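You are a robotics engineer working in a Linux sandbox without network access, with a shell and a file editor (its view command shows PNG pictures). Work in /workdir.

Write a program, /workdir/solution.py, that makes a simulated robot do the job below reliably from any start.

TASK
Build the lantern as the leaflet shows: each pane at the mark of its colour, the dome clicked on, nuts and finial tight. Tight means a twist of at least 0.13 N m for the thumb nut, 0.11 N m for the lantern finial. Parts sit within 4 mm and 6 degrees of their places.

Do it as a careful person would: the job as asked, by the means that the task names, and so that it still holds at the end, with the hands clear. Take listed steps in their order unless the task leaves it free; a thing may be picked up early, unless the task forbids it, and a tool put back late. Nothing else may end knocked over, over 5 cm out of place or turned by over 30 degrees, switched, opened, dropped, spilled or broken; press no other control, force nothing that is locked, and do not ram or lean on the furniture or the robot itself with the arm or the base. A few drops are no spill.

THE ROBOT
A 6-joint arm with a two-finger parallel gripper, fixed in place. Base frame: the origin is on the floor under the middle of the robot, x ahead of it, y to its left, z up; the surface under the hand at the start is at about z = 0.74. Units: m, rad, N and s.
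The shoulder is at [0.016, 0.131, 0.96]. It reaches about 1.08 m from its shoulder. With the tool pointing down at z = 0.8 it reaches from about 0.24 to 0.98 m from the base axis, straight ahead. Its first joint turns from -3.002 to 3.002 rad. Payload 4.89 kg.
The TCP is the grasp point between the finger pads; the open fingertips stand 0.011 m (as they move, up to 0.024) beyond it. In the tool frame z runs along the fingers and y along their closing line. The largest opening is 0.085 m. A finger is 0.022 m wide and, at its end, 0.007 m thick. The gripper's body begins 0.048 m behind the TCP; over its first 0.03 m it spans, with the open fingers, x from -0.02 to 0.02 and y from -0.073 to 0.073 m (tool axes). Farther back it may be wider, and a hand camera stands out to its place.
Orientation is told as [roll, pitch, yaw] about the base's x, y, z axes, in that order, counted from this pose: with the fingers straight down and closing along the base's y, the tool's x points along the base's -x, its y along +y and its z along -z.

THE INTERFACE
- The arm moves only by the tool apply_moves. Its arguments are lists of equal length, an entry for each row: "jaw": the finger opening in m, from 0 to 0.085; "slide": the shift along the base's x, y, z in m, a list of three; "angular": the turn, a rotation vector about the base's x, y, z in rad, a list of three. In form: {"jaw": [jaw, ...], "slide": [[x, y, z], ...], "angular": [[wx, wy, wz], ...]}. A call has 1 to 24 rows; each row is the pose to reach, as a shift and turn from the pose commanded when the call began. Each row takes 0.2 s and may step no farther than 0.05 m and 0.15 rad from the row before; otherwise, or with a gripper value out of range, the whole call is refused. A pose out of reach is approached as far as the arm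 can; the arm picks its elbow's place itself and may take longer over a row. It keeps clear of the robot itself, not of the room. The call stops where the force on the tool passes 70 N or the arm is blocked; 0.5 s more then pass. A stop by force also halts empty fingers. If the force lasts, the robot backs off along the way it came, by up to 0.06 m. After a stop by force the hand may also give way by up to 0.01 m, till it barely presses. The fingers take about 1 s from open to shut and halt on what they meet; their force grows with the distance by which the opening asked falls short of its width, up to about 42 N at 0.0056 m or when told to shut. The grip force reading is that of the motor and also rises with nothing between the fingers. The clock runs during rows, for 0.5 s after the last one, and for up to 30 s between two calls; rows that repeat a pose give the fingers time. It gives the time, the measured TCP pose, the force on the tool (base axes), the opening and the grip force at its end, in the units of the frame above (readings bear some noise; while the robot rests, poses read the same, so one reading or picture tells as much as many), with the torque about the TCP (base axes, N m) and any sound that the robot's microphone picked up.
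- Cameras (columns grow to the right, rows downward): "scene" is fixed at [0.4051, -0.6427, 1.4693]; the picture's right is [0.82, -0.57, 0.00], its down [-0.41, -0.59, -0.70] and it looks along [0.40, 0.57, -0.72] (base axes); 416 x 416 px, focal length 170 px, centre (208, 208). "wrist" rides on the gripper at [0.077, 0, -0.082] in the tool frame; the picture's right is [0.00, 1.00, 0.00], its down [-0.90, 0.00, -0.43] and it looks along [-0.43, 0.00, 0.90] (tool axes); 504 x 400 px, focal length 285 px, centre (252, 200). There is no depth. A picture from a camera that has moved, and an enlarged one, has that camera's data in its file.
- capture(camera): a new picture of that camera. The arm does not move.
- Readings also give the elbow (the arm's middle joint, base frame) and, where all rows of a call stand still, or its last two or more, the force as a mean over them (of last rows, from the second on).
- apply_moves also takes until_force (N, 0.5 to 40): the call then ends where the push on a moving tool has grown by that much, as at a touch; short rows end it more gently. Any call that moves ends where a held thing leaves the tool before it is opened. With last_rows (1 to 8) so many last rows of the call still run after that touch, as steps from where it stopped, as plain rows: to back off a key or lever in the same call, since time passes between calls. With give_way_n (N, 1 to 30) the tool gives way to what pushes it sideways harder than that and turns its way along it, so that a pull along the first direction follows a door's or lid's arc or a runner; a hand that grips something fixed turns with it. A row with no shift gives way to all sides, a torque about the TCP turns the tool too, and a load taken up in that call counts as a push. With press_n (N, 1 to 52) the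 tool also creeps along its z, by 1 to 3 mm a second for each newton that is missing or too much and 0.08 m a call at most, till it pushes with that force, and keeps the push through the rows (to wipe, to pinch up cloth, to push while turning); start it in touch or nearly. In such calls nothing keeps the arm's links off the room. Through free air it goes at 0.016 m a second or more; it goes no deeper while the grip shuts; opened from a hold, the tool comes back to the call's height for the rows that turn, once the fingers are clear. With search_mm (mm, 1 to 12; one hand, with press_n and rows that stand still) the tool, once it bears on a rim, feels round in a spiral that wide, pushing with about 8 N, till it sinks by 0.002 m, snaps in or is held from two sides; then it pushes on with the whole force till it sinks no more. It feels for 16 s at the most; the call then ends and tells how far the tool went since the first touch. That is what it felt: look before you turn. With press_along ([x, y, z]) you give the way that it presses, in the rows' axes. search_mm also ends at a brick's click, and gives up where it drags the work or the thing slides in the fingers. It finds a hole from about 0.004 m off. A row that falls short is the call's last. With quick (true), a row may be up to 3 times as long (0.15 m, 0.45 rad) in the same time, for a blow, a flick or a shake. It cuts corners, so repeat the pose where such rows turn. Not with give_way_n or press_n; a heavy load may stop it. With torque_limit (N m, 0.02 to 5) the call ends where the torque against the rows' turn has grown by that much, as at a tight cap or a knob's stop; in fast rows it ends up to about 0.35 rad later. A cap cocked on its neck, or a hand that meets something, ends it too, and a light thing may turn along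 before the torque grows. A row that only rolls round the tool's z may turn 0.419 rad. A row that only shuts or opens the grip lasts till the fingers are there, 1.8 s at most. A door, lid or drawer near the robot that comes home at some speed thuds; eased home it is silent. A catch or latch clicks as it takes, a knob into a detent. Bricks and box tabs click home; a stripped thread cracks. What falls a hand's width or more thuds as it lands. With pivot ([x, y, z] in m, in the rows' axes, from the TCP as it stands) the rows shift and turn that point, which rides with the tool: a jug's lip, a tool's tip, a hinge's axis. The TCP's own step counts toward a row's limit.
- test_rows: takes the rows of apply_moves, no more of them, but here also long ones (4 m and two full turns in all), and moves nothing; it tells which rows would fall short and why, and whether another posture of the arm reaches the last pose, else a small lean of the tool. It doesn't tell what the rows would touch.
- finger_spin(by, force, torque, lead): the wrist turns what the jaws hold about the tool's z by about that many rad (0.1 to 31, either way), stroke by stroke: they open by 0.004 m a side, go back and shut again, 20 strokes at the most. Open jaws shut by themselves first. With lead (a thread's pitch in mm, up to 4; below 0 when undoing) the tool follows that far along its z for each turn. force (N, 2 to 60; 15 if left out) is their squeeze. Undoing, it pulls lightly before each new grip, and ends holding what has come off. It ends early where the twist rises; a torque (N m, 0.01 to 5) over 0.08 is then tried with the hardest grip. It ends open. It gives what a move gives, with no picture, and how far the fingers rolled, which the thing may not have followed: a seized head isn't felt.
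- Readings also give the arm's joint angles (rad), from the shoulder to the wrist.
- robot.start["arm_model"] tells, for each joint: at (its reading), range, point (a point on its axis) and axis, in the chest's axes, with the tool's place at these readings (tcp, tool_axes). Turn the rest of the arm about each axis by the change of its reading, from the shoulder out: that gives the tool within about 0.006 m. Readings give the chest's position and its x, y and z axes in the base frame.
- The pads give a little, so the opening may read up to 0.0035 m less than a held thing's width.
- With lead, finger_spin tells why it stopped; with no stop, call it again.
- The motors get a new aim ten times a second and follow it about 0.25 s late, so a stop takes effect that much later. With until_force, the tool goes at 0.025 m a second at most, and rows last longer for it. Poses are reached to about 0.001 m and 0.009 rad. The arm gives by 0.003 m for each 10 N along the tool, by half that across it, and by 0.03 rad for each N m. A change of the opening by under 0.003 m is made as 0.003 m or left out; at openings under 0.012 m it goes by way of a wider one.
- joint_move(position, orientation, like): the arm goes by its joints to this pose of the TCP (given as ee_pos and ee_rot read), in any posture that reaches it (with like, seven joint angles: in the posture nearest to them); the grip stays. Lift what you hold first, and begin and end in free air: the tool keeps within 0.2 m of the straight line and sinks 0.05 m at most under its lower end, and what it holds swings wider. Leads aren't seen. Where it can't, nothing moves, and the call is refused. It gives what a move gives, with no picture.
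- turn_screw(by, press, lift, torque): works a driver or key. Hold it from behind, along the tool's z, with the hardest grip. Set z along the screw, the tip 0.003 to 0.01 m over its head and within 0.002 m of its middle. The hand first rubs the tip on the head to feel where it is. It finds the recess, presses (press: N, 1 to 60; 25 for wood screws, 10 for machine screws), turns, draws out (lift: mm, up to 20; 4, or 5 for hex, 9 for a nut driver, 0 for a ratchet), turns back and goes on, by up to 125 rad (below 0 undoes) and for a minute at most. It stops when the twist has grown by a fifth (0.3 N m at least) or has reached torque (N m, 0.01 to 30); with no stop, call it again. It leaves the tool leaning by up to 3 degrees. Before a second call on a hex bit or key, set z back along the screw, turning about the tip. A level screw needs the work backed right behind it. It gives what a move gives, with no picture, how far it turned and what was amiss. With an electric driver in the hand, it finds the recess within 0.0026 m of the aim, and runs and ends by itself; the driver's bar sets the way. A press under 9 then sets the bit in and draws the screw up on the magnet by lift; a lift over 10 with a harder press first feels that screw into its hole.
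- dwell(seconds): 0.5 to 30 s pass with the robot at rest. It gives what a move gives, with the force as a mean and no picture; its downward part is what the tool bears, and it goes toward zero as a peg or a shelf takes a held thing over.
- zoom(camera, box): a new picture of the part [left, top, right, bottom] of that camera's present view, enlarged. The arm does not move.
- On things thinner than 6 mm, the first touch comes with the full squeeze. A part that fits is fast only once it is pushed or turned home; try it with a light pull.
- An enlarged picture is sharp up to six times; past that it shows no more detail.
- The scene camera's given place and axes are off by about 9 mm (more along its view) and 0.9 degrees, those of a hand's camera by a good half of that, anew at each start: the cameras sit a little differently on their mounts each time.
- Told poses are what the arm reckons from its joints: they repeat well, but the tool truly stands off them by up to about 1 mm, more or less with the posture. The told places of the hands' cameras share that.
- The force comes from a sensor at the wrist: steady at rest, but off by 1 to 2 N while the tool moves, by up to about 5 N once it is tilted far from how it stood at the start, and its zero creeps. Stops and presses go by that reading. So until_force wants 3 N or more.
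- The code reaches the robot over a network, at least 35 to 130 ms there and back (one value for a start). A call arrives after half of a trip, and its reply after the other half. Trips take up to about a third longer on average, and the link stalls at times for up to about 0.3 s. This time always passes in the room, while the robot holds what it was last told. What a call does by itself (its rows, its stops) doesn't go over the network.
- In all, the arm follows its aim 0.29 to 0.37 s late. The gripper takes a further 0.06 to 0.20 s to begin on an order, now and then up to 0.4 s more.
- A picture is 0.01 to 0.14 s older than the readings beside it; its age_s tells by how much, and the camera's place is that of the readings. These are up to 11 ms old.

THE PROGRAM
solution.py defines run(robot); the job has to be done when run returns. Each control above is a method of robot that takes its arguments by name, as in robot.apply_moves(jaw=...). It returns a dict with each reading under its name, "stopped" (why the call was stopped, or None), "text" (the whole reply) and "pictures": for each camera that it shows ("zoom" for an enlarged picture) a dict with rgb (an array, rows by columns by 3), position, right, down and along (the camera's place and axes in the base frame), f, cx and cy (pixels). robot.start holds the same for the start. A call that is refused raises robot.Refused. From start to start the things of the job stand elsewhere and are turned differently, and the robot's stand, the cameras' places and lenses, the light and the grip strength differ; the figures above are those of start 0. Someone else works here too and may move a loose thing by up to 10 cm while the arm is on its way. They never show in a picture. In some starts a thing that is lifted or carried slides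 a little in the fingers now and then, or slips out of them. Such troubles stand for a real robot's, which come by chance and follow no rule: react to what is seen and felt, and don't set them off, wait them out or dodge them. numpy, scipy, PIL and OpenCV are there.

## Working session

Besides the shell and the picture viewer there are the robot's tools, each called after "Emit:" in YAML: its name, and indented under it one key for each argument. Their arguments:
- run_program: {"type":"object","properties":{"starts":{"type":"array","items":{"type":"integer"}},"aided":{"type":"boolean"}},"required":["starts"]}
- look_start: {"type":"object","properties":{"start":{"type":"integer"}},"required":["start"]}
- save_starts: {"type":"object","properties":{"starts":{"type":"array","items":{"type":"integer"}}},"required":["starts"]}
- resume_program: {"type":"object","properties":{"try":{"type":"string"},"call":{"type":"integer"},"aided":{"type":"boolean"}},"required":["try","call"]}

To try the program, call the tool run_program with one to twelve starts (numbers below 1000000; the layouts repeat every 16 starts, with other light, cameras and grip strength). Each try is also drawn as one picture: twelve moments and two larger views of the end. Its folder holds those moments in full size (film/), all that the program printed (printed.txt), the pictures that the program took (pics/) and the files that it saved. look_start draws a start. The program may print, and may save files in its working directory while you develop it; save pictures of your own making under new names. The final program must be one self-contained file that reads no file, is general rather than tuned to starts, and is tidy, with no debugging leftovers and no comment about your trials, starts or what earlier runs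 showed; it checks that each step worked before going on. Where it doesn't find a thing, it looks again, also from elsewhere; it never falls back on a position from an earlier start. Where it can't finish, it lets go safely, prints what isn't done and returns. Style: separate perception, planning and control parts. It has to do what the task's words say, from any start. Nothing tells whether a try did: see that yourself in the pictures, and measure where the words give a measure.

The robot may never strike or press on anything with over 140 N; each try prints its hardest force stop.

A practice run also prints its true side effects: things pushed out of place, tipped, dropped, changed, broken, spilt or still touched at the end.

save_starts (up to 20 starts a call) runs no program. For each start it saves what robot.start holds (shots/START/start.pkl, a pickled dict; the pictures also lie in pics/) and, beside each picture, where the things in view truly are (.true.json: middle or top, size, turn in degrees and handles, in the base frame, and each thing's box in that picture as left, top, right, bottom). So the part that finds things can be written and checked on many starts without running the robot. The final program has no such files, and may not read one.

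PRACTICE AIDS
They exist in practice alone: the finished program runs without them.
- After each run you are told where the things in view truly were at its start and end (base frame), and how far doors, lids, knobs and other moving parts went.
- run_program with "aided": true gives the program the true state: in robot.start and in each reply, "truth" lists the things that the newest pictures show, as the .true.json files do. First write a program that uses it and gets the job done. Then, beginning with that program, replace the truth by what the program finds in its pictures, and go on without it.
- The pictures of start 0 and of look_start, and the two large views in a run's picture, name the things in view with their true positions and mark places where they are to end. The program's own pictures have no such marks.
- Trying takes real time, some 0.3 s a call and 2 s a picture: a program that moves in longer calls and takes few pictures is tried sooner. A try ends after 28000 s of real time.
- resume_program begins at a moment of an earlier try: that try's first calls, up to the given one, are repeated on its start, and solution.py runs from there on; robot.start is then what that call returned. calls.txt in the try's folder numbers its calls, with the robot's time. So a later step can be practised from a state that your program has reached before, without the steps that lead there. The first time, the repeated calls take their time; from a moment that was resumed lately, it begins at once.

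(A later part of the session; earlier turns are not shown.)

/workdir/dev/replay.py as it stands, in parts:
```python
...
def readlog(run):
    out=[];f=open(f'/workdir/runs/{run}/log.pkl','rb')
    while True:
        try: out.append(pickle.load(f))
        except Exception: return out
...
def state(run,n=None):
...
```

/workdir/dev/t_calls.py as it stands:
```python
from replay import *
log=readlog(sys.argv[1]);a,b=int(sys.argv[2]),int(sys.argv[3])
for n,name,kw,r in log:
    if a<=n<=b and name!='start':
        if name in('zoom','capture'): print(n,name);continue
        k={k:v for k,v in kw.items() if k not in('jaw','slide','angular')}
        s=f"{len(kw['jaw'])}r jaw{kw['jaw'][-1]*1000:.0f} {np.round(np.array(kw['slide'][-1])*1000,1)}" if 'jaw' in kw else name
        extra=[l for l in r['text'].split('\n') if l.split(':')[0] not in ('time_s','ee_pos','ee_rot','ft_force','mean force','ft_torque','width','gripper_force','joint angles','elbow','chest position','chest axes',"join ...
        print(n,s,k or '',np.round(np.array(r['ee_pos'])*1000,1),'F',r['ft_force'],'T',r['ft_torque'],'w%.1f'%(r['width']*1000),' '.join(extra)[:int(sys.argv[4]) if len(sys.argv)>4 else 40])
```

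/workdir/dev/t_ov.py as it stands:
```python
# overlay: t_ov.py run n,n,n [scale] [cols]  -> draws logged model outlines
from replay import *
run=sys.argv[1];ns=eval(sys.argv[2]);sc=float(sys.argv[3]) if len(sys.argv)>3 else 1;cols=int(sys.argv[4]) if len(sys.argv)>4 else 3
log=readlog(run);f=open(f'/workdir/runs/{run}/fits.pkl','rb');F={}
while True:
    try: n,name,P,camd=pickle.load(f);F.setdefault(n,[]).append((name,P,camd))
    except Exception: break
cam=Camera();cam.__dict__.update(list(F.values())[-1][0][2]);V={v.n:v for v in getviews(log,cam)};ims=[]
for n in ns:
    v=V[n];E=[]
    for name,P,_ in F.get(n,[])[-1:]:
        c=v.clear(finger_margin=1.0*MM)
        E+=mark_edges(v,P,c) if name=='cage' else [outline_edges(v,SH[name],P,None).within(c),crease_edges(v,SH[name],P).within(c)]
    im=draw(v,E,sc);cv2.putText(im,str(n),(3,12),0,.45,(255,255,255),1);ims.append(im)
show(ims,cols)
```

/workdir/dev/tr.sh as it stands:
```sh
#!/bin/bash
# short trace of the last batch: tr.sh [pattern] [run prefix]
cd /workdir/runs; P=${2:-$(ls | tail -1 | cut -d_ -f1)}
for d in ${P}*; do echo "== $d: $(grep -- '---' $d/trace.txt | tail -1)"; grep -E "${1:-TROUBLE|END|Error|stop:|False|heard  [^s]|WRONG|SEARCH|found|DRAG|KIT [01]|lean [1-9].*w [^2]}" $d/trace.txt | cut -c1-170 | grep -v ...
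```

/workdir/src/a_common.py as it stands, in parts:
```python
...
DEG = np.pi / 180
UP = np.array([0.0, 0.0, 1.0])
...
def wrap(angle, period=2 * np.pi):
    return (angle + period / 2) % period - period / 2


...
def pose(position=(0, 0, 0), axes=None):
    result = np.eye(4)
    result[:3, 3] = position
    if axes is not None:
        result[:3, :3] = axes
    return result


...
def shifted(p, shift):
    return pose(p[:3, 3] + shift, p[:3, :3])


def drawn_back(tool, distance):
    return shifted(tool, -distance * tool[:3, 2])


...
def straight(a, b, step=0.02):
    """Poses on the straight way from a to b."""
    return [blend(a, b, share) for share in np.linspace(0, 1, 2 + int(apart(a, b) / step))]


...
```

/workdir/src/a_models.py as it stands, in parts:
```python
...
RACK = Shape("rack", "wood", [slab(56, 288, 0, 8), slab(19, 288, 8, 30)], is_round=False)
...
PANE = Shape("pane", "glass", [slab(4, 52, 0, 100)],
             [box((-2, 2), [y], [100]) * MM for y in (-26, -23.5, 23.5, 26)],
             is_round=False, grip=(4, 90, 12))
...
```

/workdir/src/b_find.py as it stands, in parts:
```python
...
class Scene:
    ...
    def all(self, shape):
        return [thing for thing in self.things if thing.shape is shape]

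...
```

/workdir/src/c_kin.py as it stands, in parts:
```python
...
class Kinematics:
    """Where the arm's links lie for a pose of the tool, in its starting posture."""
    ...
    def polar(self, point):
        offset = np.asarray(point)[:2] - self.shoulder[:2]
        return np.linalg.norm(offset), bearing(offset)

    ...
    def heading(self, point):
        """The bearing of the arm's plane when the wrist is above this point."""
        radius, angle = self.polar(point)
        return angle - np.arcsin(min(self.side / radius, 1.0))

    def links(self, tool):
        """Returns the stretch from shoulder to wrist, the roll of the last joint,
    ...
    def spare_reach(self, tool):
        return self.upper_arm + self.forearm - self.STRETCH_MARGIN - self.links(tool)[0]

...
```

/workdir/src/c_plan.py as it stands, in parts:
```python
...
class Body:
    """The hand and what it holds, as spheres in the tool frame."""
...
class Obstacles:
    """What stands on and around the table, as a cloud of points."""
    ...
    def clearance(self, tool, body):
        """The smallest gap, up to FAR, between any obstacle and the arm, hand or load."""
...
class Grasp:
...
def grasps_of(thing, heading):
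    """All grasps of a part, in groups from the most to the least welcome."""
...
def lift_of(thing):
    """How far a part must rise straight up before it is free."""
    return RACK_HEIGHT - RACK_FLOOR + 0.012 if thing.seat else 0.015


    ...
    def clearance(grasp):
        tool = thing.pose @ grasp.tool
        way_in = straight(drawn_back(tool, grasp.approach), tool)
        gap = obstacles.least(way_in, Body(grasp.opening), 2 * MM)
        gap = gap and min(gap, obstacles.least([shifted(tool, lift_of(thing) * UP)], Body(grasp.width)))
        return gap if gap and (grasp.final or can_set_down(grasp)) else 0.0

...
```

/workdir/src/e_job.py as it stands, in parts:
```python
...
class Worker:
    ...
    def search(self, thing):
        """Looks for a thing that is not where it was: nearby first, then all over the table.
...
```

Emit:
run_program:
  starts: [16,17,19,26,27,31]
  aided: true

```text
start 16: the program ran to its end; ended at 424 s after 223 calls; force stops 0; side effects: none; picture: runs/023_start16/film.png
truly, at the start (base frame, m): lantern cage middle [0.722, 0.36, 0.807], turned -88.0 degrees; lantern pane middle [0.506, 0.697, 0.798], turned 11.0 degrees; lantern pane middle [0.519, 0.626, 0.798], turned 11.0 degrees; lantern pane middle [0.533, 0.555, 0.798], turned 11.0 degrees; lantern pane middle [0.546, 0.484, 0.798], turned 11.0 degrees; lantern pane middle [0.78, 0.747, 0.798], turned 22.0 degrees; lantern pane middle [0.806, 0.68, 0.798], turned 22.0 degrees; lantern pane middle [0.832, 0.613, 0.798], turned 22.0 degrees; lantern pane middle [0.859, 0.546, 0.798], turned 22.0 degrees; candle holder middle [0.892, 0.35, 0.774], turned 17.0 degrees; short candle middle [0.875, 0.405, 0.769], turned -165.0 degrees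; lantern crown middle [0.452, 0.228, 0.75], turned 19.0 degrees; lantern bead middle [0.633, -0.043, 0.752], turned -38.0 degrees; thumb nut middle [0.564, 0.049, 0.751], turned 30.0 degrees; thumb nut middle [0.606, -0.144, 0.751], turned -13.0 degrees; thumb nut middle [0.733, -0.005, 0.751], turned 25.0 degrees
truly, at the end (base frame, m): lantern cage middle [0.722, 0.36, 0.807], turned -88.0 degrees; lantern pane middle [0.668, 0.411, 0.81], turned -43.0 degrees; lantern pane middle [0.72, 0.434, 0.81], turned -88.0 degrees; lantern pane middle [0.671, 0.305, 0.81], turned -133.0 degrees; lantern pane middle [0.648, 0.358, 0.81], turned 2.0 degrees; lantern pane middle [0.772, 0.415, 0.81], turned -133.0 degrees; lantern pane middle [0.809, 0.681, 0.798], turned 22.0 degrees; lantern pane middle [0.832, 0.613, 0.798], turned 22.0 degrees; lantern pane middle [0.859, 0.546, 0.798], turned 22.0 degrees; candle holder middle [0.722, 0.36, 0.794], turned 4.0 degrees; short candle middle [0.721, 0.36, 0.839], turned 152.0 degrees; lantern crown middle [0.452, 0.228, 0.75], turned 19.0 degrees; lantern dome middle [0.733, 0.108, 0.804], turned -123.0 degrees; leaflet middle [1.046, 0.329, 0.873], turned -93.0 degrees; pane holder middle [0.819, 0.646, 0.755], turned -68.0 degrees; pane holder middle [0.526, 0.591, 0.755], turned -79.0 degrees
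exception

start 17: the program ran to its end; ended at 1026 s after 536 calls; force stops 0; side effects: none; picture: runs/023_start17/film.png
truly, at the start (base frame, m): lantern cage middle [0.618, 0.35, 0.807], turned -111.0 degrees; lantern pane middle [0.526, 0.76, 0.798], turned 15.0 degrees; lantern pane middle [0.544, 0.69, 0.798], turned 15.0 degrees; lantern pane middle [0.563, 0.621, 0.798], turned 15.0 degrees; lantern pane middle [0.581, 0.551, 0.798], turned 15.0 degrees; lantern pane middle [0.724, 0.627, 0.798], turned -9.0 degrees; lantern crown middle [0.615, 0.116, 0.75], turned -86.0 degrees; lantern dome middle [0.819, 0.079, 0.804], turned -82.0 degrees
truly, at the end (base frame, m): lantern cage middle [0.617, 0.35, 0.807], turned -111.0 degrees; lantern pane middle [0.648, 0.282, 0.81], turned -66.0 degrees; lantern pane middle [0.549, 0.319, 0.81], turned -156.0 degrees; lantern pane middle [0.59, 0.281, 0.81], turned -111.0 degrees; lantern crown middle [0.616, 0.35, 0.872], turned -111.0 degrees; lantern bead middle [0.617, 0.35, 0.974], turned 116.0 degrees; thumb nut middle [0.614, 0.431, 0.882], turned -29.0 degrees; thumb nut middle [0.536, 0.347, 0.882], turned -102.0 degrees; thumb nut middle [0.62, 0.269, 0.882], turned 166.0 degrees; thumb nut middle [0.698, 0.352, 0.882], turned -122.0 degrees; lantern dome middle [0.616, 0.35, 0.931], turned -57.0 degrees; lantern finial middle [0.616, 0.35, 1.009], turned 94.0 degrees; pane holder middle [0.553, 0.655, 0.755], turned -75.0 degrees

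start 19: the program ran to its end; ended at 1003 s after 540 calls; force stops 0; side effects: none; picture: runs/023_start19/film.png
truly, at the start (base frame, m): lantern cage middle [0.589, 0.354, 0.807], turned -108.0 degrees; lantern pane middle [0.57, 0.74, 0.798], turned 2.0 degrees; lantern pane middle [0.572, 0.668, 0.798], turned 2.0 degrees; lantern pane middle [0.574, 0.596, 0.798], turned 2.0 degrees; lantern pane middle [0.577, 0.524, 0.798], turned 2.0 degrees; lantern pane middle [0.699, 0.796, 0.798], turned -8.0 degrees; lantern pane middle [0.689, 0.725, 0.798], turned -8.0 degrees; lantern pane middle [0.678, 0.653, 0.798], turned -8.0 degrees; lantern pane middle [0.668, 0.582, 0.798], turned -8.0 degrees; candle holder middle [0.389, 0.395, 0.774], turned -170.0 degrees; short candle middle [0.892, -0.072, 0.769], turned -36.0 degrees; lantern crown middle [0.578, 0.12, 0.75], turned -83.0 degrees; thumb nut middle [0.54, -0.041, 0.751], turned -102.0 degrees; thumb nut middle [0.359, 0.036, 0.751], turned -159.0 degrees; lantern dome middle [0.917, 0.097, 0.804], turned 164.0 degrees; lantern finial middle [0.587, -0.072, 0.752], turned -26.0 degrees
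truly, at the end (base frame, m): lantern cage middle [0.588, 0.353, 0.807], turned -108.0 degrees; lantern pane middle [0.517, 0.376, 0.81], turned -18.0 degrees; lantern pane middle [0.554, 0.419, 0.81], turned -63.0 degrees; lantern crown middle [0.588, 0.353, 0.872], turned -108.0 degrees; lantern bead middle [0.589, 0.353, 0.974], turned 175.0 degrees; thumb nut middle [0.507, 0.347, 0.882], turned 150.0 degrees; thumb nut middle [0.582, 0.434, 0.882], turned 107.0 degrees; thumb nut middle [0.595, 0.272, 0.882], turned 76.0 degrees; thumb nut middle [0.669, 0.36, 0.882], turned -119.0 degrees; lantern dome middle [0.588, 0.353, 0.931], turned -168.0 degrees; lantern finial middle [0.588, 0.353, 1.009], turned -169.0 degrees; leaflet middle [0.908, 0.473, 0.873], turned -102.0 degrees; pane holder middle [0.573, 0.632, 0.755], turned -88.0 degrees

start 26: the program ran to its end; ended at 931 s after 492 calls; force stops 0; side effects: none; picture: runs/023_start26/film.png
truly, at the start (base frame, m): lantern cage middle [0.662, 0.291, 0.807], turned -176.0 degrees; lantern pane middle [0.461, 0.703, 0.798], turned 24.0 degrees; lantern pane middle [0.49, 0.638, 0.798], turned 24.0 degrees; lantern pane middle [0.519, 0.572, 0.798], turned 24.0 degrees; lantern pane middle [0.548, 0.506, 0.798], turned 24.0 degrees; lantern pane middle [0.642, 0.746, 0.798], turned 13.0 degrees; lantern pane middle [0.659, 0.676, 0.798], turned 13.0 degrees; lantern pane middle [0.675, 0.606, 0.798], turned 13.0 degrees; lantern pane middle [0.691, 0.536, 0.798], turned 13.0 degrees; candle holder middle [0.835, 0.634, 0.774], turned 102.0 degrees; short candle middle [0.682, 0.466, 0.769], turned 4.0 degrees; lantern crown middle [0.633, 0.069, 0.75], turned -86.0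 degrees; lantern bead middle [0.95, 0.007, 0.752], turned 54.0 degrees; thumb nut middle [0.374, 0.013, 0.751], turned -52.0 degrees; thumb nut middle [0.506, -0.026, 0.751], turned 21.0 degrees; thumb nut middle [0.709, -0.064, 0.751], turned -80.0 degrees
truly, at the end (base frame, m): lantern cage middle [0.661, 0.291, 0.807], turned -176.0 degrees; lantern pane middle [0.587, 0.287, 0.81], turned 4.0 degrees; lantern pane middle [0.606, 0.341, 0.81], turned -41.0 degrees; lantern crown middle [0.661, 0.291, 0.872], turned -87.0 degrees; lantern bead middle [0.66, 0.291, 0.974], turned 27.0 degrees; thumb nut middle [0.588, 0.255, 0.882], turned -153.0 degrees; thumb nut middle [0.697, 0.218, 0.882], turned -156.0 degrees; thumb nut middle [0.626, 0.364, 0.882], turned 72.0 degrees; thumb nut middle [0.734, 0.326, 0.882], turned 166.0 degrees; lantern dome middle [0.661, 0.291, 0.931], turned -57.0 degrees; lantern finial middle [0.661, 0.291, 1.009], turned -161.0 degrees; leaflet middle [0.914, 0.347, 0.873], turned -90.0 degrees

start 27: the program ran to its end; ended at 1157 s after 636 calls; force stops 0; side effects: none; picture: runs/023_start27/film.png
truly, at the start (base frame, m): lantern cage middle [0.637, 0.384, 0.807], turned -98.0 degrees; lantern pane middle [0.472, 0.722, 0.798], turned -15.0 degrees; lantern pane middle [0.454, 0.652, 0.798], turned -15.0 degrees; lantern pane middle [0.435, 0.582, 0.798], turned -15.0 degrees; lantern pane middle [0.417, 0.513, 0.798], turned -15.0 degrees; lantern pane middle [0.792, 0.76, 0.798], turned -18.0 degrees; lantern pane middle [0.769, 0.691, 0.798], turned -18.0 degrees; lantern pane middle [0.747, 0.623, 0.798], turned -18.0 degrees; lantern pane middle [0.724, 0.555, 0.798], turned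 -18.0 degrees; candle holder middle [0.559, 0.519, 0.774], turned -12.0 degrees; short candle middle [0.449, 0.429, 0.769], turned -177.0 degrees; lantern crown middle [0.511, 0.161, 0.75], turned -103.0 degrees; lantern bead middle [0.799, 0.006, 0.752], turned -129.0 degrees; thumb nut middle [0.623, -0.029, 0.751], turned 179.0 degrees; thumb nut middle [0.5, 0.017, 0.751], turned -43.0 degrees; thumb nut middle [0.556, -0.012, 0.751], turned -137.0 degrees
truly, at the end (base frame, m): lantern cage middle [0.637, 0.384, 0.807], turned -98.0 degrees; lantern pane middle [0.592, 0.443, 0.81], turned -53.0 degrees; lantern pane middle [0.647, 0.458, 0.81], turned -98.0 degrees; lantern pane middle [0.578, 0.339, 0.81], turned -143.0 degrees; lantern pane middle [0.563, 0.393, 0.81], turned -8.0 degrees; lantern crown middle [0.638, 0.384, 0.872], turned -98.0 degrees; lantern bead middle [0.638, 0.384, 0.975], turned 158.0 degrees; thumb nut middle [0.657, 0.305, 0.882], turned -53.0 degrees; thumb nut middle [0.617, 0.463, 0.882], turned 24.0 degrees; thumb nut middle [0.559, 0.364, 0.882], turned 65.0 degrees; thumb nut middle [0.716, 0.404, 0.882], turned 72.0 degrees; lantern dome middle [0.638, 0.384, 0.932], turned -96.0 degrees; lantern finial middle [0.638, 0.384, 1.01], turned -133.0 degrees; leaflet middle [0.956, 0.499, 0.873], turned -90.0 degrees; pane holder middle [0.445, 0.617, 0.755], turned -105.0 degrees; pane holder middle [0.758, 0.657, 0.755], turned -108.0 degrees

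start 31: the program ran to its end; ended at 390 s after 224 calls; force stops 0; side effects: none; picture: runs/023_start31/film.png
truly, at the start (base frame, m): lantern cage middle [0.761, 0.45, 0.807], turned 90.0 degrees; lantern pane middle [0.52, 0.819, 0.798], turned 18.0 degrees; lantern pane middle [0.541, 0.75, 0.798], turned 18.0 degrees; lantern pane middle [0.563, 0.681, 0.798], turned 18.0 degrees; lantern pane middle [0.585, 0.613, 0.798], turned 18.0 degrees; lantern pane middle [0.735, 0.832, 0.798], turned -8.0 degrees; lantern pane middle [0.725, 0.761, 0.798], turned -8.0 degrees; lantern pane middle [0.716, 0.69, 0.798], turned -8.0 degrees; lantern pane middle [0.706, 0.618, 0.798], turned -8.0 degrees; candle holder middle [0.81, 0.647, 0.774], turned 22.0 degrees; short candle middle [0.76, 0.321, 0.769], turned 37.0 degrees; lantern crown middle [0.48, 0.339, 0.75], turned 37.0 degrees; lantern bead middle [0.802, 0.077, 0.752], turned 111.0 degrees; thumb nut middle [0.53, 0.027, 0.751], turned -143.0 degrees; thumb nut middle [0.598, 0.069, 0.751], turned -167.0 degrees; thumb nut middle [0.739, 0.166, 0.751], turned -80.0 degrees
truly, at the end (base frame, m): lantern cage middle [0.761, 0.45, 0.807], turned 90.0 degrees; lantern pane middle [0.52, 0.819, 0.798], turned 18.0 degrees; lantern pane middle [0.541, 0.75, 0.798], turned 18.0 degrees; lantern pane middle [0.563, 0.681, 0.798], turned 18.0 degrees; lantern pane middle [0.585, 0.613, 0.798], turned 18.0 degrees; lantern pane middle [0.735, 0.832, 0.798], turned -8.0 degrees; lantern pane middle [0.725, 0.761, 0.798], turned -8.0 degrees; lantern pane middle [0.716, 0.69, 0.798], turned -8.0 degrees; lantern pane middle [0.706, 0.618, 0.798], turned -8.0 degrees; candle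 holder middle [0.738, 0.427, 0.776], turned 134.0 degrees; short candle middle [0.76, 0.321, 0.769], turned 37.0 degrees; lantern crown middle [0.48, 0.339, 0.75], turned 37.0 degrees; thumb nut middle [0.739, 0.166, 0.751], turned -80.0 degrees; lantern dome middle [0.883, 0.217, 0.804], turned -5.0 degrees; pane holder middle [0.552, 0.716, 0.755], turned -72.0 degrees; pane holder middle [0.72, 0.725, 0.755], turned -98.0 degrees
exception
```

```bash
cd /workdir; dev/tr.sh
```

```text
== 023_start16: [222] --- t=422 [(7, 'yellow pane')]
[181]   grasp blue pane [0.779 0.746 0.748] lean 50 w 52
[222] TROUBLE no grasp reaches the yellow pane
[223] TROUBLE no grasp reaches the yellow pane
[223] TROUBLE no grasp reaches the yellow pane
[223] TROUBLE no grasp reaches the yellow pane
[223] TROUBLE no grasp reaches the yellow pane
== 023_start17: [501] --- t=962 [(17, 'finial')]
[204]   grasp blue pane [0.745 0.77  0.747] lean 40 w 4
[253]   grasp yellow pane [0.733 0.697 0.747] lean 30 w 4
[315]   grasp red pane [0.723 0.625 0.747] lean 15 w 52
[536] END
== 023_start19: [502] --- t=938 [(17, 'finial')]
[204]   grasp blue pane [0.698 0.797 0.749] lean 40 w 4
[241] TROUBLE a part slipped out of the fingers
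[267]   grasp yellow pane [0.688 0.724 0.749] lean 15 w 4
[339] TROUBLE a part slipped out of the fingers
[540] END
== 023_start26: [453] --- t=858 [(17, 'finial')]
[56]   grasp candle holder [0.834 0.633 0.74 ] lean 30 w 32
[204]   grasp blue pane [0.642 0.745 0.748] lean 15 w 4
[492] END
== 023_start27: [499] --- t=914 [(17, 'finial')]
[190]   grasp blue pane [0.79  0.76  0.747] lean 50 w 4
[239]   grasp yellow pane [0.767 0.691 0.747] lean 30 w 4
[295]   grasp red pane [0.746 0.624 0.747] lean 15 w 4
[425] TROUBLE a part slipped out of the fingers
[426]   SEARCH thumb nut
[433]   found thumb nut [ 0.77  -0.006  0.739] upright True
[564]     heard  pop
[578] TROUBLE the arm stopped short (None)
[579] TROUBLE the arm stopped short (None)
[585]   SEARCH stud
[616]   found stud [0.634 0.383 0.961] upright True
[636] END
== 023_start31: [60] --- t=122 [(0, 'candle holder')]
[60]   grasp candle holder [0.808 0.647 0.74 ] lean 30 w 32
[97]   DRAG [-26.9 -17.3   0. ] [ 7.7 -3.1  0.9]
[103]   SEARCH cage
[111]   found cage [0.759 0.45  0.74 ] upright True
[112]   shows candle holder False
[115]   shows candle holder False
[117]   shows candle holder False
[117]   SEARCH candle holder
[144] TROUBLE the candle holder is nowhere to be seen
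[164] TROUBLE no candle holder is to be seen
[184] TROUBLE no candle holder is to be seen
[204] TROUBLE no candle holder is to be seen
[224] TROUBLE no candle holder is to be seen
```

```bash
cd /workdir/dev && awk -F'[][]' '$2>=499' ../runs/023_start27/trace.txt | grep -v true-held | cut -c1-120 | head -50; python3 t_calls.py 023_start27 556 580 60 | cut -c1-170; python3 t_calls.py 023_start31 93 99 100 | cut -c1-200
```

```text
[499]   refit bead [ 0.3 -0.8  0. ] r[0. 0. 0.] 0.95 368
[499]   shows bead True
[499] --- t=914 [(17, 'finial')]
[499]   grasp finial [0.884 0.01  0.751] lean 90 w 24
[502]   refit finial [ 0.5 -1.7  0. ] r[0. 0. 3.] 0.98 201
[509]   hold finial [-0.7 -0.3 -0. ] r[0.  0.1 0. ] 0.99 269 w23.5
[512]   hold finial [ 0.  -0.  -0.1] r[ 0.  0. -0.] 1.00 272 w23.5
[516]   lower -0.2 [-0.8 -1.  -0.1]
[518]   grasp finial [ 0.785 -0.194  0.751] lean 45 w 24
[521]   refit finial [2.8 6.  0. ] r[0.  0.  0.9] 0.66 147
[528]   hold finial [0.2 0.3 0. ] r[ 0.  0. -0.] 0.45 116 w24.0
[531]   hold finial [0.2 0.  0.6] r[ 0.  0. -0.] 0.48 132 w24.0
[535]   lower 3.3 [-1.1 -1.6 -0.4]
[537]   grasp finial [ 0.784 -0.194  0.743] lean 0 w 24
[540]   refit finial [-5.9  3.   0. ] r[0. 0. 0.] 0.94 247
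[547]   hold finial [2.1 0.4 0. ] r[-0.  0. -0.] 0.64 199 w23.5
[551]   refit stud [0.6 0.4 0. ] r[0. 0. 0.] 0.97 30
[553]   hold finial [-0.1 -0.1  0.3] r[ 0. -0.  0.] 0.65 205 w23.5
[555]   lower 8.2 [-1.4 -0.5  0.7]
[558]   refit stud [0.2 0.2 0. ] r[0. 0. 0.] 0.97 34
[560]   hold finial [-0.1  0.   0.1] r[-0. -0.  0.] 0.65 206 w23.5
[563]   lower 8.3 [-0.8 -0.5  1.1]
[564]     heard  pop
[565]   press (8,) {'search_mm': 4} ' pop' [ 640.8  383.2 1020.5] [-3.84  0.54  3.13]
[568]   lower 3.8 [-2.4  0.1  2. ]
[571]   refit stud [6. 0. 0.] r[0. 0. 0.] 0.00 0
[573]   refit stud [ 0.5 -2.6  0. ] r[0. 0. 0.] 0.80 28
[575]   refit stud [-3.1 -0.3  0. ] r[0. 0. 0.] 0.79 30
[577]   hold finial [-0.1 -0.2 -1.6] r[0.  0.1 0. ] 0.67 209 w23.5
[578] TROUBLE the arm stopped short (None)
[579] TROUBLE the arm stopped short (None)
[581]   refit stud [5.3 1.5 0. ] r[0. 0. 0.] 0.45 9
[583]   refit stud [ 0.3 -1.2  0. ] r[0. 0. 0.] 0.81 29
[585]   refit stud [-0.2  0.4  0. ] r[0. 0. 0.] 0.73 27
[585]   SEARCH stud
[616]   found stud [0.634 0.383 0.961] upright True
[618]   refit stud [3.7 5.  0. ] r[0. 0. 0.] 0.26 7
[620]   refit stud [ 0.3 -0.3  0. ] r[0. 0. 0.] 0.83 30
[622]   hold finial [-0.2 -0.1  0.2] r[ 0.  -0.1  0. ] 0.82 253 w23.5
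[624]   lower 4.1 [-0.9 -0.3 -2. ]
[627]   refit stud [ 5.9 -2.1  0. ] r[0. 0. 0.] 0.33 8
[629]   refit stud [-6.4 -1.5  0. ] r[0. 0. 0.] 0.76 34
[631]   hold finial [-0.2 -0.   0.4] r[ 0.  -0.1 -0. ] 0.75 237 w23.5
[634]   lower 2.0 [-1.5 -0.4 -2.7]
[636] END
556 4r jaw0 [0.  0.  9.1]  [ 638.5  384.  1034.5] F [-0.4, -0.8, -1.2] T [0.15, -0.04, 0.02] w23.5 
557 4r jaw0 [ 0.3  0.5 12.1]  [ 638.5  385.  1047.1] F [-1.4, -1.1, -0.6] T [0.2, -0.19, 0.02] w23.5 
558 zoom
559 4r jaw0 [  0.4  -0.1 -12.7]  [ 639.4  385.1 1034.2] F [-1.5, -0.6, -0.2] T [0.12, -0.21, 0.03] w23.5 
560 zoom
561 4r jaw0 [-0.7 -0.2 -6.3]  [ 638.8  384.9 1028.2] F [-1.1, -0.5, 0.1] T [0.09, -0.17, 0.04] w23.5 
562 2r jaw0 [ 0.  -0.1 -0.5]  [ 638.2  384.7 1027.4] F [-1.3, -0.3, -0.3] T [0.08, -0.19, 0.03] w23.5 
563 19r jaw0 [  0.6   0.1 -14. ] {'until_force': 4.0} [ 639.   384.9 1025.7] F [-0.8, -0.5, 1.1] T [0.11, -0.12, 0.02] w23.5 stopped in row 6: the force on the tool chang
564 10r jaw0 [0. 0. 0.] {'press_n': 8, 'search_mm': 4} [ 641.1  383.5 1020.6] F [-3.8, -0.2, 6.1] T [0.23, -0.12, 0.05] w23.5 the tool went since the first touch: [0.0022
565 3r jaw0 [ 0.  -0.   2.4]  [ 641.4  383.3 1021. ] F [-4.0, 0.6, 3.2] T [0.21, -0.12, 0.02] w23.5 
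566 4r jaw0 [-0.2  0.1  0. ]  [ 640.5  383.5 1021.1] F [-3.9, 0.5, 3.2] T [0.28, -0.07, 0.01] w23.5 
567 2r jaw0 [ 0.7 -0.1 -0.1]  [ 641.2  383.6 1021.1] F [-3.5, 1.1, 3.0] T [0.28, 0.07, 0.0] w23.5 
568 11r jaw0 [-0.  -0.2 -7.7] {'until_force': 4.0} [ 640.9  383.5 1021.2] F [-2.4, 0.1, 2.0] T [0.06, -0.11, 0.0] w23.5 stopped in row 6: the force on the tool changed by
569 4r jaw0 [ 0.   0.  13.5]  [ 642.5  382.8 1032.8] F [-1.2, -0.9, -3.0] T [0.15, -0.17, 0.03] w23.5 
570 4r jaw0 [-3.7  2.  13.9]  [ 638.5  385.  1047.6] F [-1.1, -0.4, -2.8] T [0.08, -0.16, 0.02] w23.5 
571 zoom
572 13r jaw0 [-1.9 21.9 72. ]  [ 637.2  406.9 1119.9] F [-1.2, -0.7, -2.7] T [0.1, -0.15, 0.0] w23.5 
573 zoom
574 22r jaw0 [ 15.7 -39.2  -0.3]  [ 652.9  367.6 1118.6] F [-0.8, -0.6, -3.0] T [0.11, -0.1, 0.03] w23.5 
575 zoom
576 13r jaw0 [-17.1  16.8 -84.2]  [ 635.   384.4 1035.9] F [-0.8, -1.1, 0.0] T [0.05, -0.18, 0.03] w23.5 
577 zoom
578 4r jaw0 [ 0.4  0.1 -9.9]  [ 633.9  384.6 1034.6] F [-8.3, -2.0, 17.3] T [0.03, 0.0, 0.03] w23.5 
579 4r jaw0 [ 1.7 -0.1 10.5]  [ 637.2  384.7 1035.5] F [-0.9, -0.8, -3.0] T [0.14, -0.13, 0.02] w23.5 
580 4r jaw0 [-1.6 -0.2  9.6]  [ 636.3  384.  1045.3] F [-1.6, -0.9, -3.0] T [0.13, -0.21, 0.0] w23.5 
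93 4r jaw0 [-0.1  0.1 -7.3]  [760.5 449.9 848.6] F [0.3, -0.1, -0.5] T [0.03, 0.03, -0.01] w30.4 
94 5r jaw0 [ -0.1  -0.  -10.3] {'until_force': 6.0} [760.2 449.8 837.6] F [0.1, -0.3, -0.6] T [0.05, 0.01, 0.0] w30.4 
95 11r jaw0 [ 0.2  0.1 -7.3] {'until_force': 4.0} [760.3 449.7 834.6] F [0.0, -0.5, 0.7] T [0.07, -0.05, 0.01] w30.4 stopped in row 9: the force on the tool changed by as much as was asked; the comman
96 12r jaw0 [-26.9 -17.3   0. ] {'until_force': 25.0} [736.7 431.  835.5] F [8.1, -1.6, -0.2] T [0.04, -0.53, -0.18] w30.4 
97 4r jaw0 [0.8 0.5 0. ]  [736.8 431.2 835.6] F [7.7, -3.1, 0.9] T [-0.06, -0.45, -0.19] w30.4 
98 2r jaw44 [0. 0. 0.]  [736.8 431.2 835.5] F [0.5, -1.1, -0.3] T [0.18, 0.06, -0.01] w44.9 
99 5r jaw44 [-0.6  0.1 30.5]  [733.3 433.5 864.7] F [-0.2, -0.7, -0.1] T [0.11, -0.05, -0.03] w44.9 
```

```bash
cd /workdir/dev && python3 t_ov.py 023_start27 521,528,531,540,547,551,553,571 0.8 4; python3 - <<'EOF'
from replay import *
log=readlog('023_start27')
for n,name,kw,r in log:
    if n in(502,516,517,518,521,527,528,535,536,537,540,547,553,564): print(n,[(t['centre'],t['tilt'],t['yaw']) for t in r.get('truth') or [] if 'finial' in t['name']], r['text'].split('chest axes')[-1][60:300] if n==564 else '')
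EOF
```

```text
502 [([0.903, 0.011, 0.752], 90, 7.0)] 
516 [([0.783, -0.176, 0.752], 90, -6.0)] 
517 [([0.786, -0.171, 0.748], 114, 60.0)] 
518 [([0.786, -0.171, 0.748], 114, 60.0)] 
521 [([0.786, -0.171, 0.748], 114, 60.0)] 
527 [([0.786, -0.171, 0.748], 114, 60.0)] 
528 [([0.786, -0.171, 0.748], 114, 60.0)] 
535 [([0.788, -0.196, 0.76], 24, 173.0)] 
536 [([0.78, -0.192, 0.758], 0, 171.0)] 
537 [([0.78, -0.192, 0.758], 0, 171.0)] 
540 [([0.78, -0.192, 0.758], 0, 171.0)] 
547 [([0.78, -0.193, 0.758], 0, 171.0)] 
553 [([0.64, 0.385, 1.022], 1, -137.0)] 
564 [([0.641, 0.383, 1.01], 1, -134.0)] , 1.0]]
heard: pop
```

View /workdir/dev/v.png

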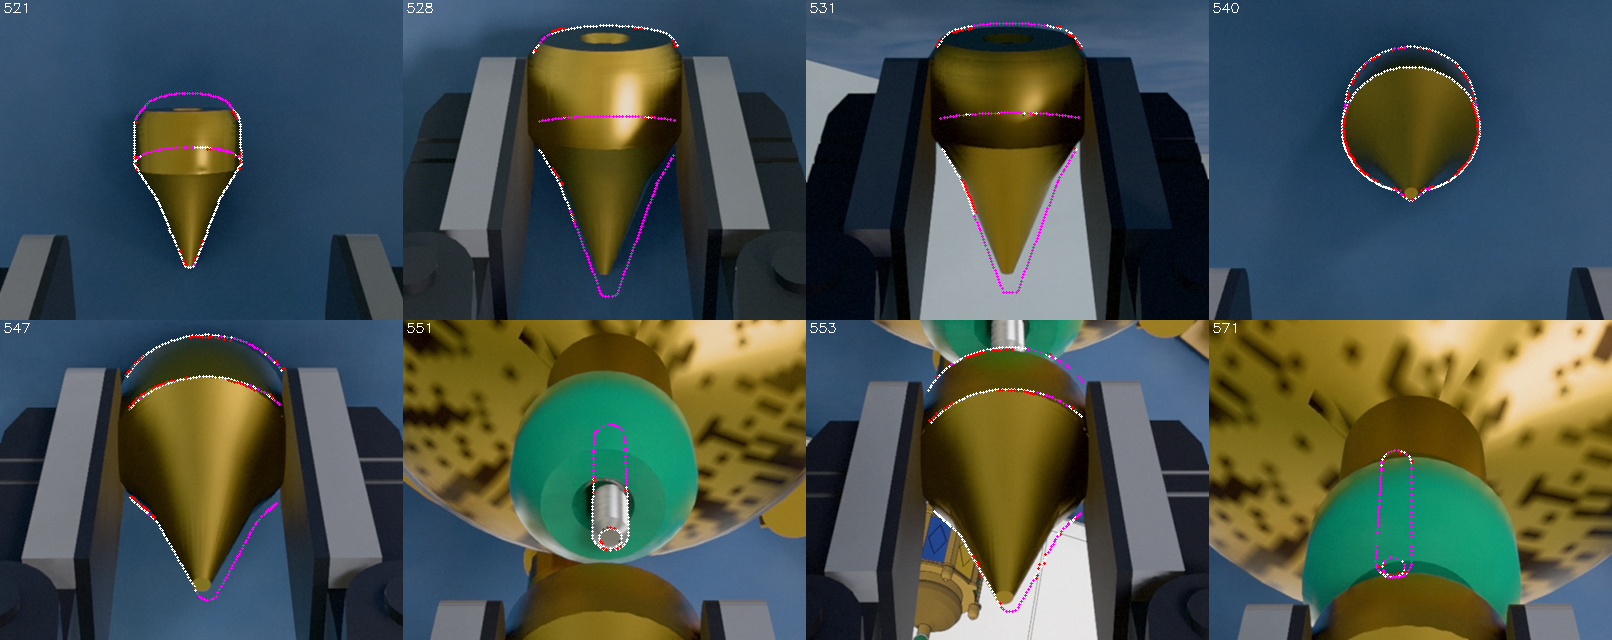

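```bash
cd /workdir/dev && cat > stats.py <<'EOF'
import sys,re,glob,collections,numpy as np
S=collections.defaultdict(list);L=collections.defaultdict(list)
for p in sys.argv[1:]:
  for f in glob.glob(f'/workdir/runs/{p}*/trace.txt'):
    step='';held=''
    for l in open(f):
        m=re.search(r"--- .*'([a-z ]+)",l)
        if m: step=m[1].split()[-1] if 'nut' not in m[1] else 'nut'
        m=re.search(r'(refit|hold) ([a-z ]+) \[(.*?)\] r\[.*?\] ([\d.]+) (\d+)',l)
        if m: S[(m[1],m[2],step if m[2] in('cage','stud','crown') else '')].append((float(m[4]),int(m[5]),np.linalg.norm([float(x) for x in m[3].split()])))
        m=re.search(r'lower (\S+)',l)
        if m: L[step].append(float(m[1]))
for k in sorted(S):
    a=np.array(S[k]);print(' '.join(k).ljust(26),len(a),'share',np.sort(a[:,0])[:4],'med',np.median(a[:,0]).round(2),'n',int(a[:,1].min()),int(np.median(a[:,1])),'d',np.median(a[:,2]).round(1),np.sort(a[:,2])[-3:].round(1))
for k in L: print('lower',k,np.sort(L[k])[[0,len(L[k])//2]],np.sort(L[k])[-4:])
EOF
python3 stats.py 022 023; cat > t6.py <<'EOF'
from replay import *
cam,sc=state('023_start16',222);K=Kinematics(readlog('023_start16')[0][3])
for t in sc.all(PANE):
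    if t.seat.shape is not RACK: continue
    print(t,t.position,K.polar(t.position)[0],'rel yaw',wrap(t.yaw-K.heading(t.position))/DEG);o=Obstacles(K,sc,[t])
    for grp in grasps_of(t,K.heading(t.position)):
        out=[]
        for g in grp:
            tool=t.pose@g.tool;way=straight(drawn_back(tool,g.approach),tool)+[shifted(tool,lift_of(t)*UP)]
            sp=min(K.spare_reach(p) for p in way)
            if sp>-0.01: out.append((round(g.lean/DEG),round(g.width*1000),round(sp*1000),round(K.links(tool)[1],1),round(1000*min(o.clearance(p,Body(g.opening)) for p in way),1)))
        print('  ',str(out).replace('np.float64',''))
EOF
python3 t6.py
```

```text
hold bead                  10 share [0.9  0.94 0.96 0.97] med 0.97 n 354 422 d 0.2 [0.4 0.8 0.9]
hold candle                14 share [0.77 0.81 0.83 0.83] med 0.85 n 246 264 d 0.3 [0.9 1.1 1.3]
hold candle holder         20 share [0.85 0.86 0.87 0.89] med 0.92 n 465 521 d 0.3 [0.5 0.5 1. ]
hold crown crown           10 share [0.88 0.89 0.91 0.92] med 0.96 n 472 544 d 0.5 [0.6 0.7 6.2]
hold dome                  10 share [0.62 0.67 0.7  0.73] med 0.74 n 172 206 d 0.7 [0.9 1.  2.9]
hold finial                26 share [0.45 0.48 0.64 0.65] med 0.95 n 116 262 d 0.3 [1.6 1.7 2.1]
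hold pane                  25 share [0.54 0.55 0.6  0.63] med 0.73 n 91 117 d 0.9 [4.  4.2 4.4]
hold thumb nut             41 share [0.88 0.89 0.89 0.9 ] med 0.93 n 300 331 d 0.2 [0.9 1.1 1.1]
refit bead                 10 share [0.84 0.89 0.94 0.94] med 0.96 n 340 378 d 0.5 [0.7 0.9 0.9]
refit cage candle          7 share [0.81 0.81 0.82 0.84] med 0.84 n 232 255 d 0.3 [0.3 0.4 0.4]
refit cage crown           5 share [0.73 0.76 0.8  0.87] med 0.8 n 107 132 d 0.2 [0.2 0.3 0.5]
refit cage holder          10 share [0.14 0.16 0.82 0.83] med 0.84 n 51 208 d 0.4 [ 0.4  6.9 12.7]
refit cage pane            49 share [0.68 0.77 0.78 0.78] med 0.82 n 122 219 d 0.3 [0.6 0.6 0.6]
refit candle               14 share [0.95 0.96 0.97 0.99] med 1.0 n 208 231 d 0.5 [0.7 0.8 0.8]
refit candle holder        20 share [0.28 0.29 0.48 0.91] med 0.94 n 124 450 d 0.5 [1.5 1.6 3.5]
refit crown crown          10 share [0.89 0.92 0.92 0.94] med 0.95 n 576 625 d 0.3 [0.5 0.7 0.7]
refit crown dome           5 share [0.73 0.8  0.8  0.87] med 0.8 n 121 129 d 0.9 [0.9 0.9 1.1]
refit dome                 10 share [0.56 0.56 0.64 0.64] med 0.76 n 167 217 d 0.7 [0.8 1.1 1.2]
refit finial               12 share [0.66 0.9  0.91 0.92] med 0.94 n 147 239 d 1.1 [1.8 6.6 6.6]
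refit rack                 95 share [0.   0.   0.67 0.73] med 1.0 n 0 115 d 0.8 [2.7 2.8 4. ]
refit stud bead            5 share [0.77 0.97 0.97 0.97] med 0.97 n 54 67 d 0.6 [0.6 0.9 1.3]
refit stud finial          17 share [0.   0.26 0.33 0.45] med 0.8 n 0 30 d 1.2 [6.2 6.3 6.6]
refit stud nut             20 share [0.9  0.9  0.91 0.94] med 0.97 n 52 58 d 0.6 [1.1 1.2 1.3]
refit thumb nut            25 share [0.89 0.9  0.9  0.9 ] med 0.93 n 331 350 d 0.4 [0.6 0.7 0.9]
lower holder [-0.1  0.3] [0.3 0.4 0.5 0.5]
lower candle [-0.4  0.2] [0.2 0.2 0.3 0.5]
lower pane [-1.3  0.2] [4.5 7.1 7.3 7.9]
lower crown [-0.5 -0.3] [-0.4 -0.3 -0.3 -0.2]
lower nut [-2.5 -0.1] [0.5 0.9 1.  1.6]
lower dome [1.1 1.7] [1.5 1.7 1.8 2.3]
lower bead [0.  0.6] [0.6 0.6 0.7 0.9]
lower finial [-1.9 -0.1] [3.8 4.1 8.2 8.3]
green pane [0.8588 0.5453 0.7481] 0.9671224149306583 rel yaw -4.707688532657625
   []
   [(15, 52, 5, (-0.1), (-2.8)), (15, 52, 5, (3.1), (-2.8))]
   [(30, 52, 61, (-0.1), (-1.7)), (30, 52, 61, (3.1), (-1.7))]
   [(40, 52, 89, (-0.1), (-0.8)), (40, 52, 89, (3.1), (-0.8))]
   [(50, 52, 107, (-0.1), (-2.0)), (50, 52, 107, (3.1), (-2.0))]
   [(60, 52, 113, (-0.1), (-43.8)), (60, 52, 113, (3.1), (-43.8))]
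red pane [0.8322 0.6123 0.7481] 0.985426435723675 rel yaw -8.944364583626957
   []
   []
   [(30, 52, 40, (-0.2), (-1.7)), (30, 52, 40, (3.0), (-1.7))]
   [(40, 52, 67, (-0.1), (-0.8)), (40, 52, 67, (3.0), (-0.8))]
   [(50, 52, 85, (-0.1), (0.3)), (50, 52, 85, (3.0), (0.3))]
   [(60, 52, 90, (-0.1), (-45.3)), (60, 52, 90, (3.0), (-45.3))]
yellow pane [0.8057 0.6792 0.7481] 1.0085498277154301 rel yaw -13.044271028618729
   []
   []
   [(30, 52, 14, (-0.2), (0.5)), (30, 52, 14, (2.9), (0.5))]
   [(40, 52, 40, (-0.2), (1.2)), (40, 52, 40, (2.9), (1.2))]
   [(50, 52, 57, (-0.2), (1.8)), (50, 52, 57, (3.0), (1.8))]
   [(60, 52, 62, (-0.1), (-17.9)), (60, 52, 62, (3.0), (-17.9))]
```

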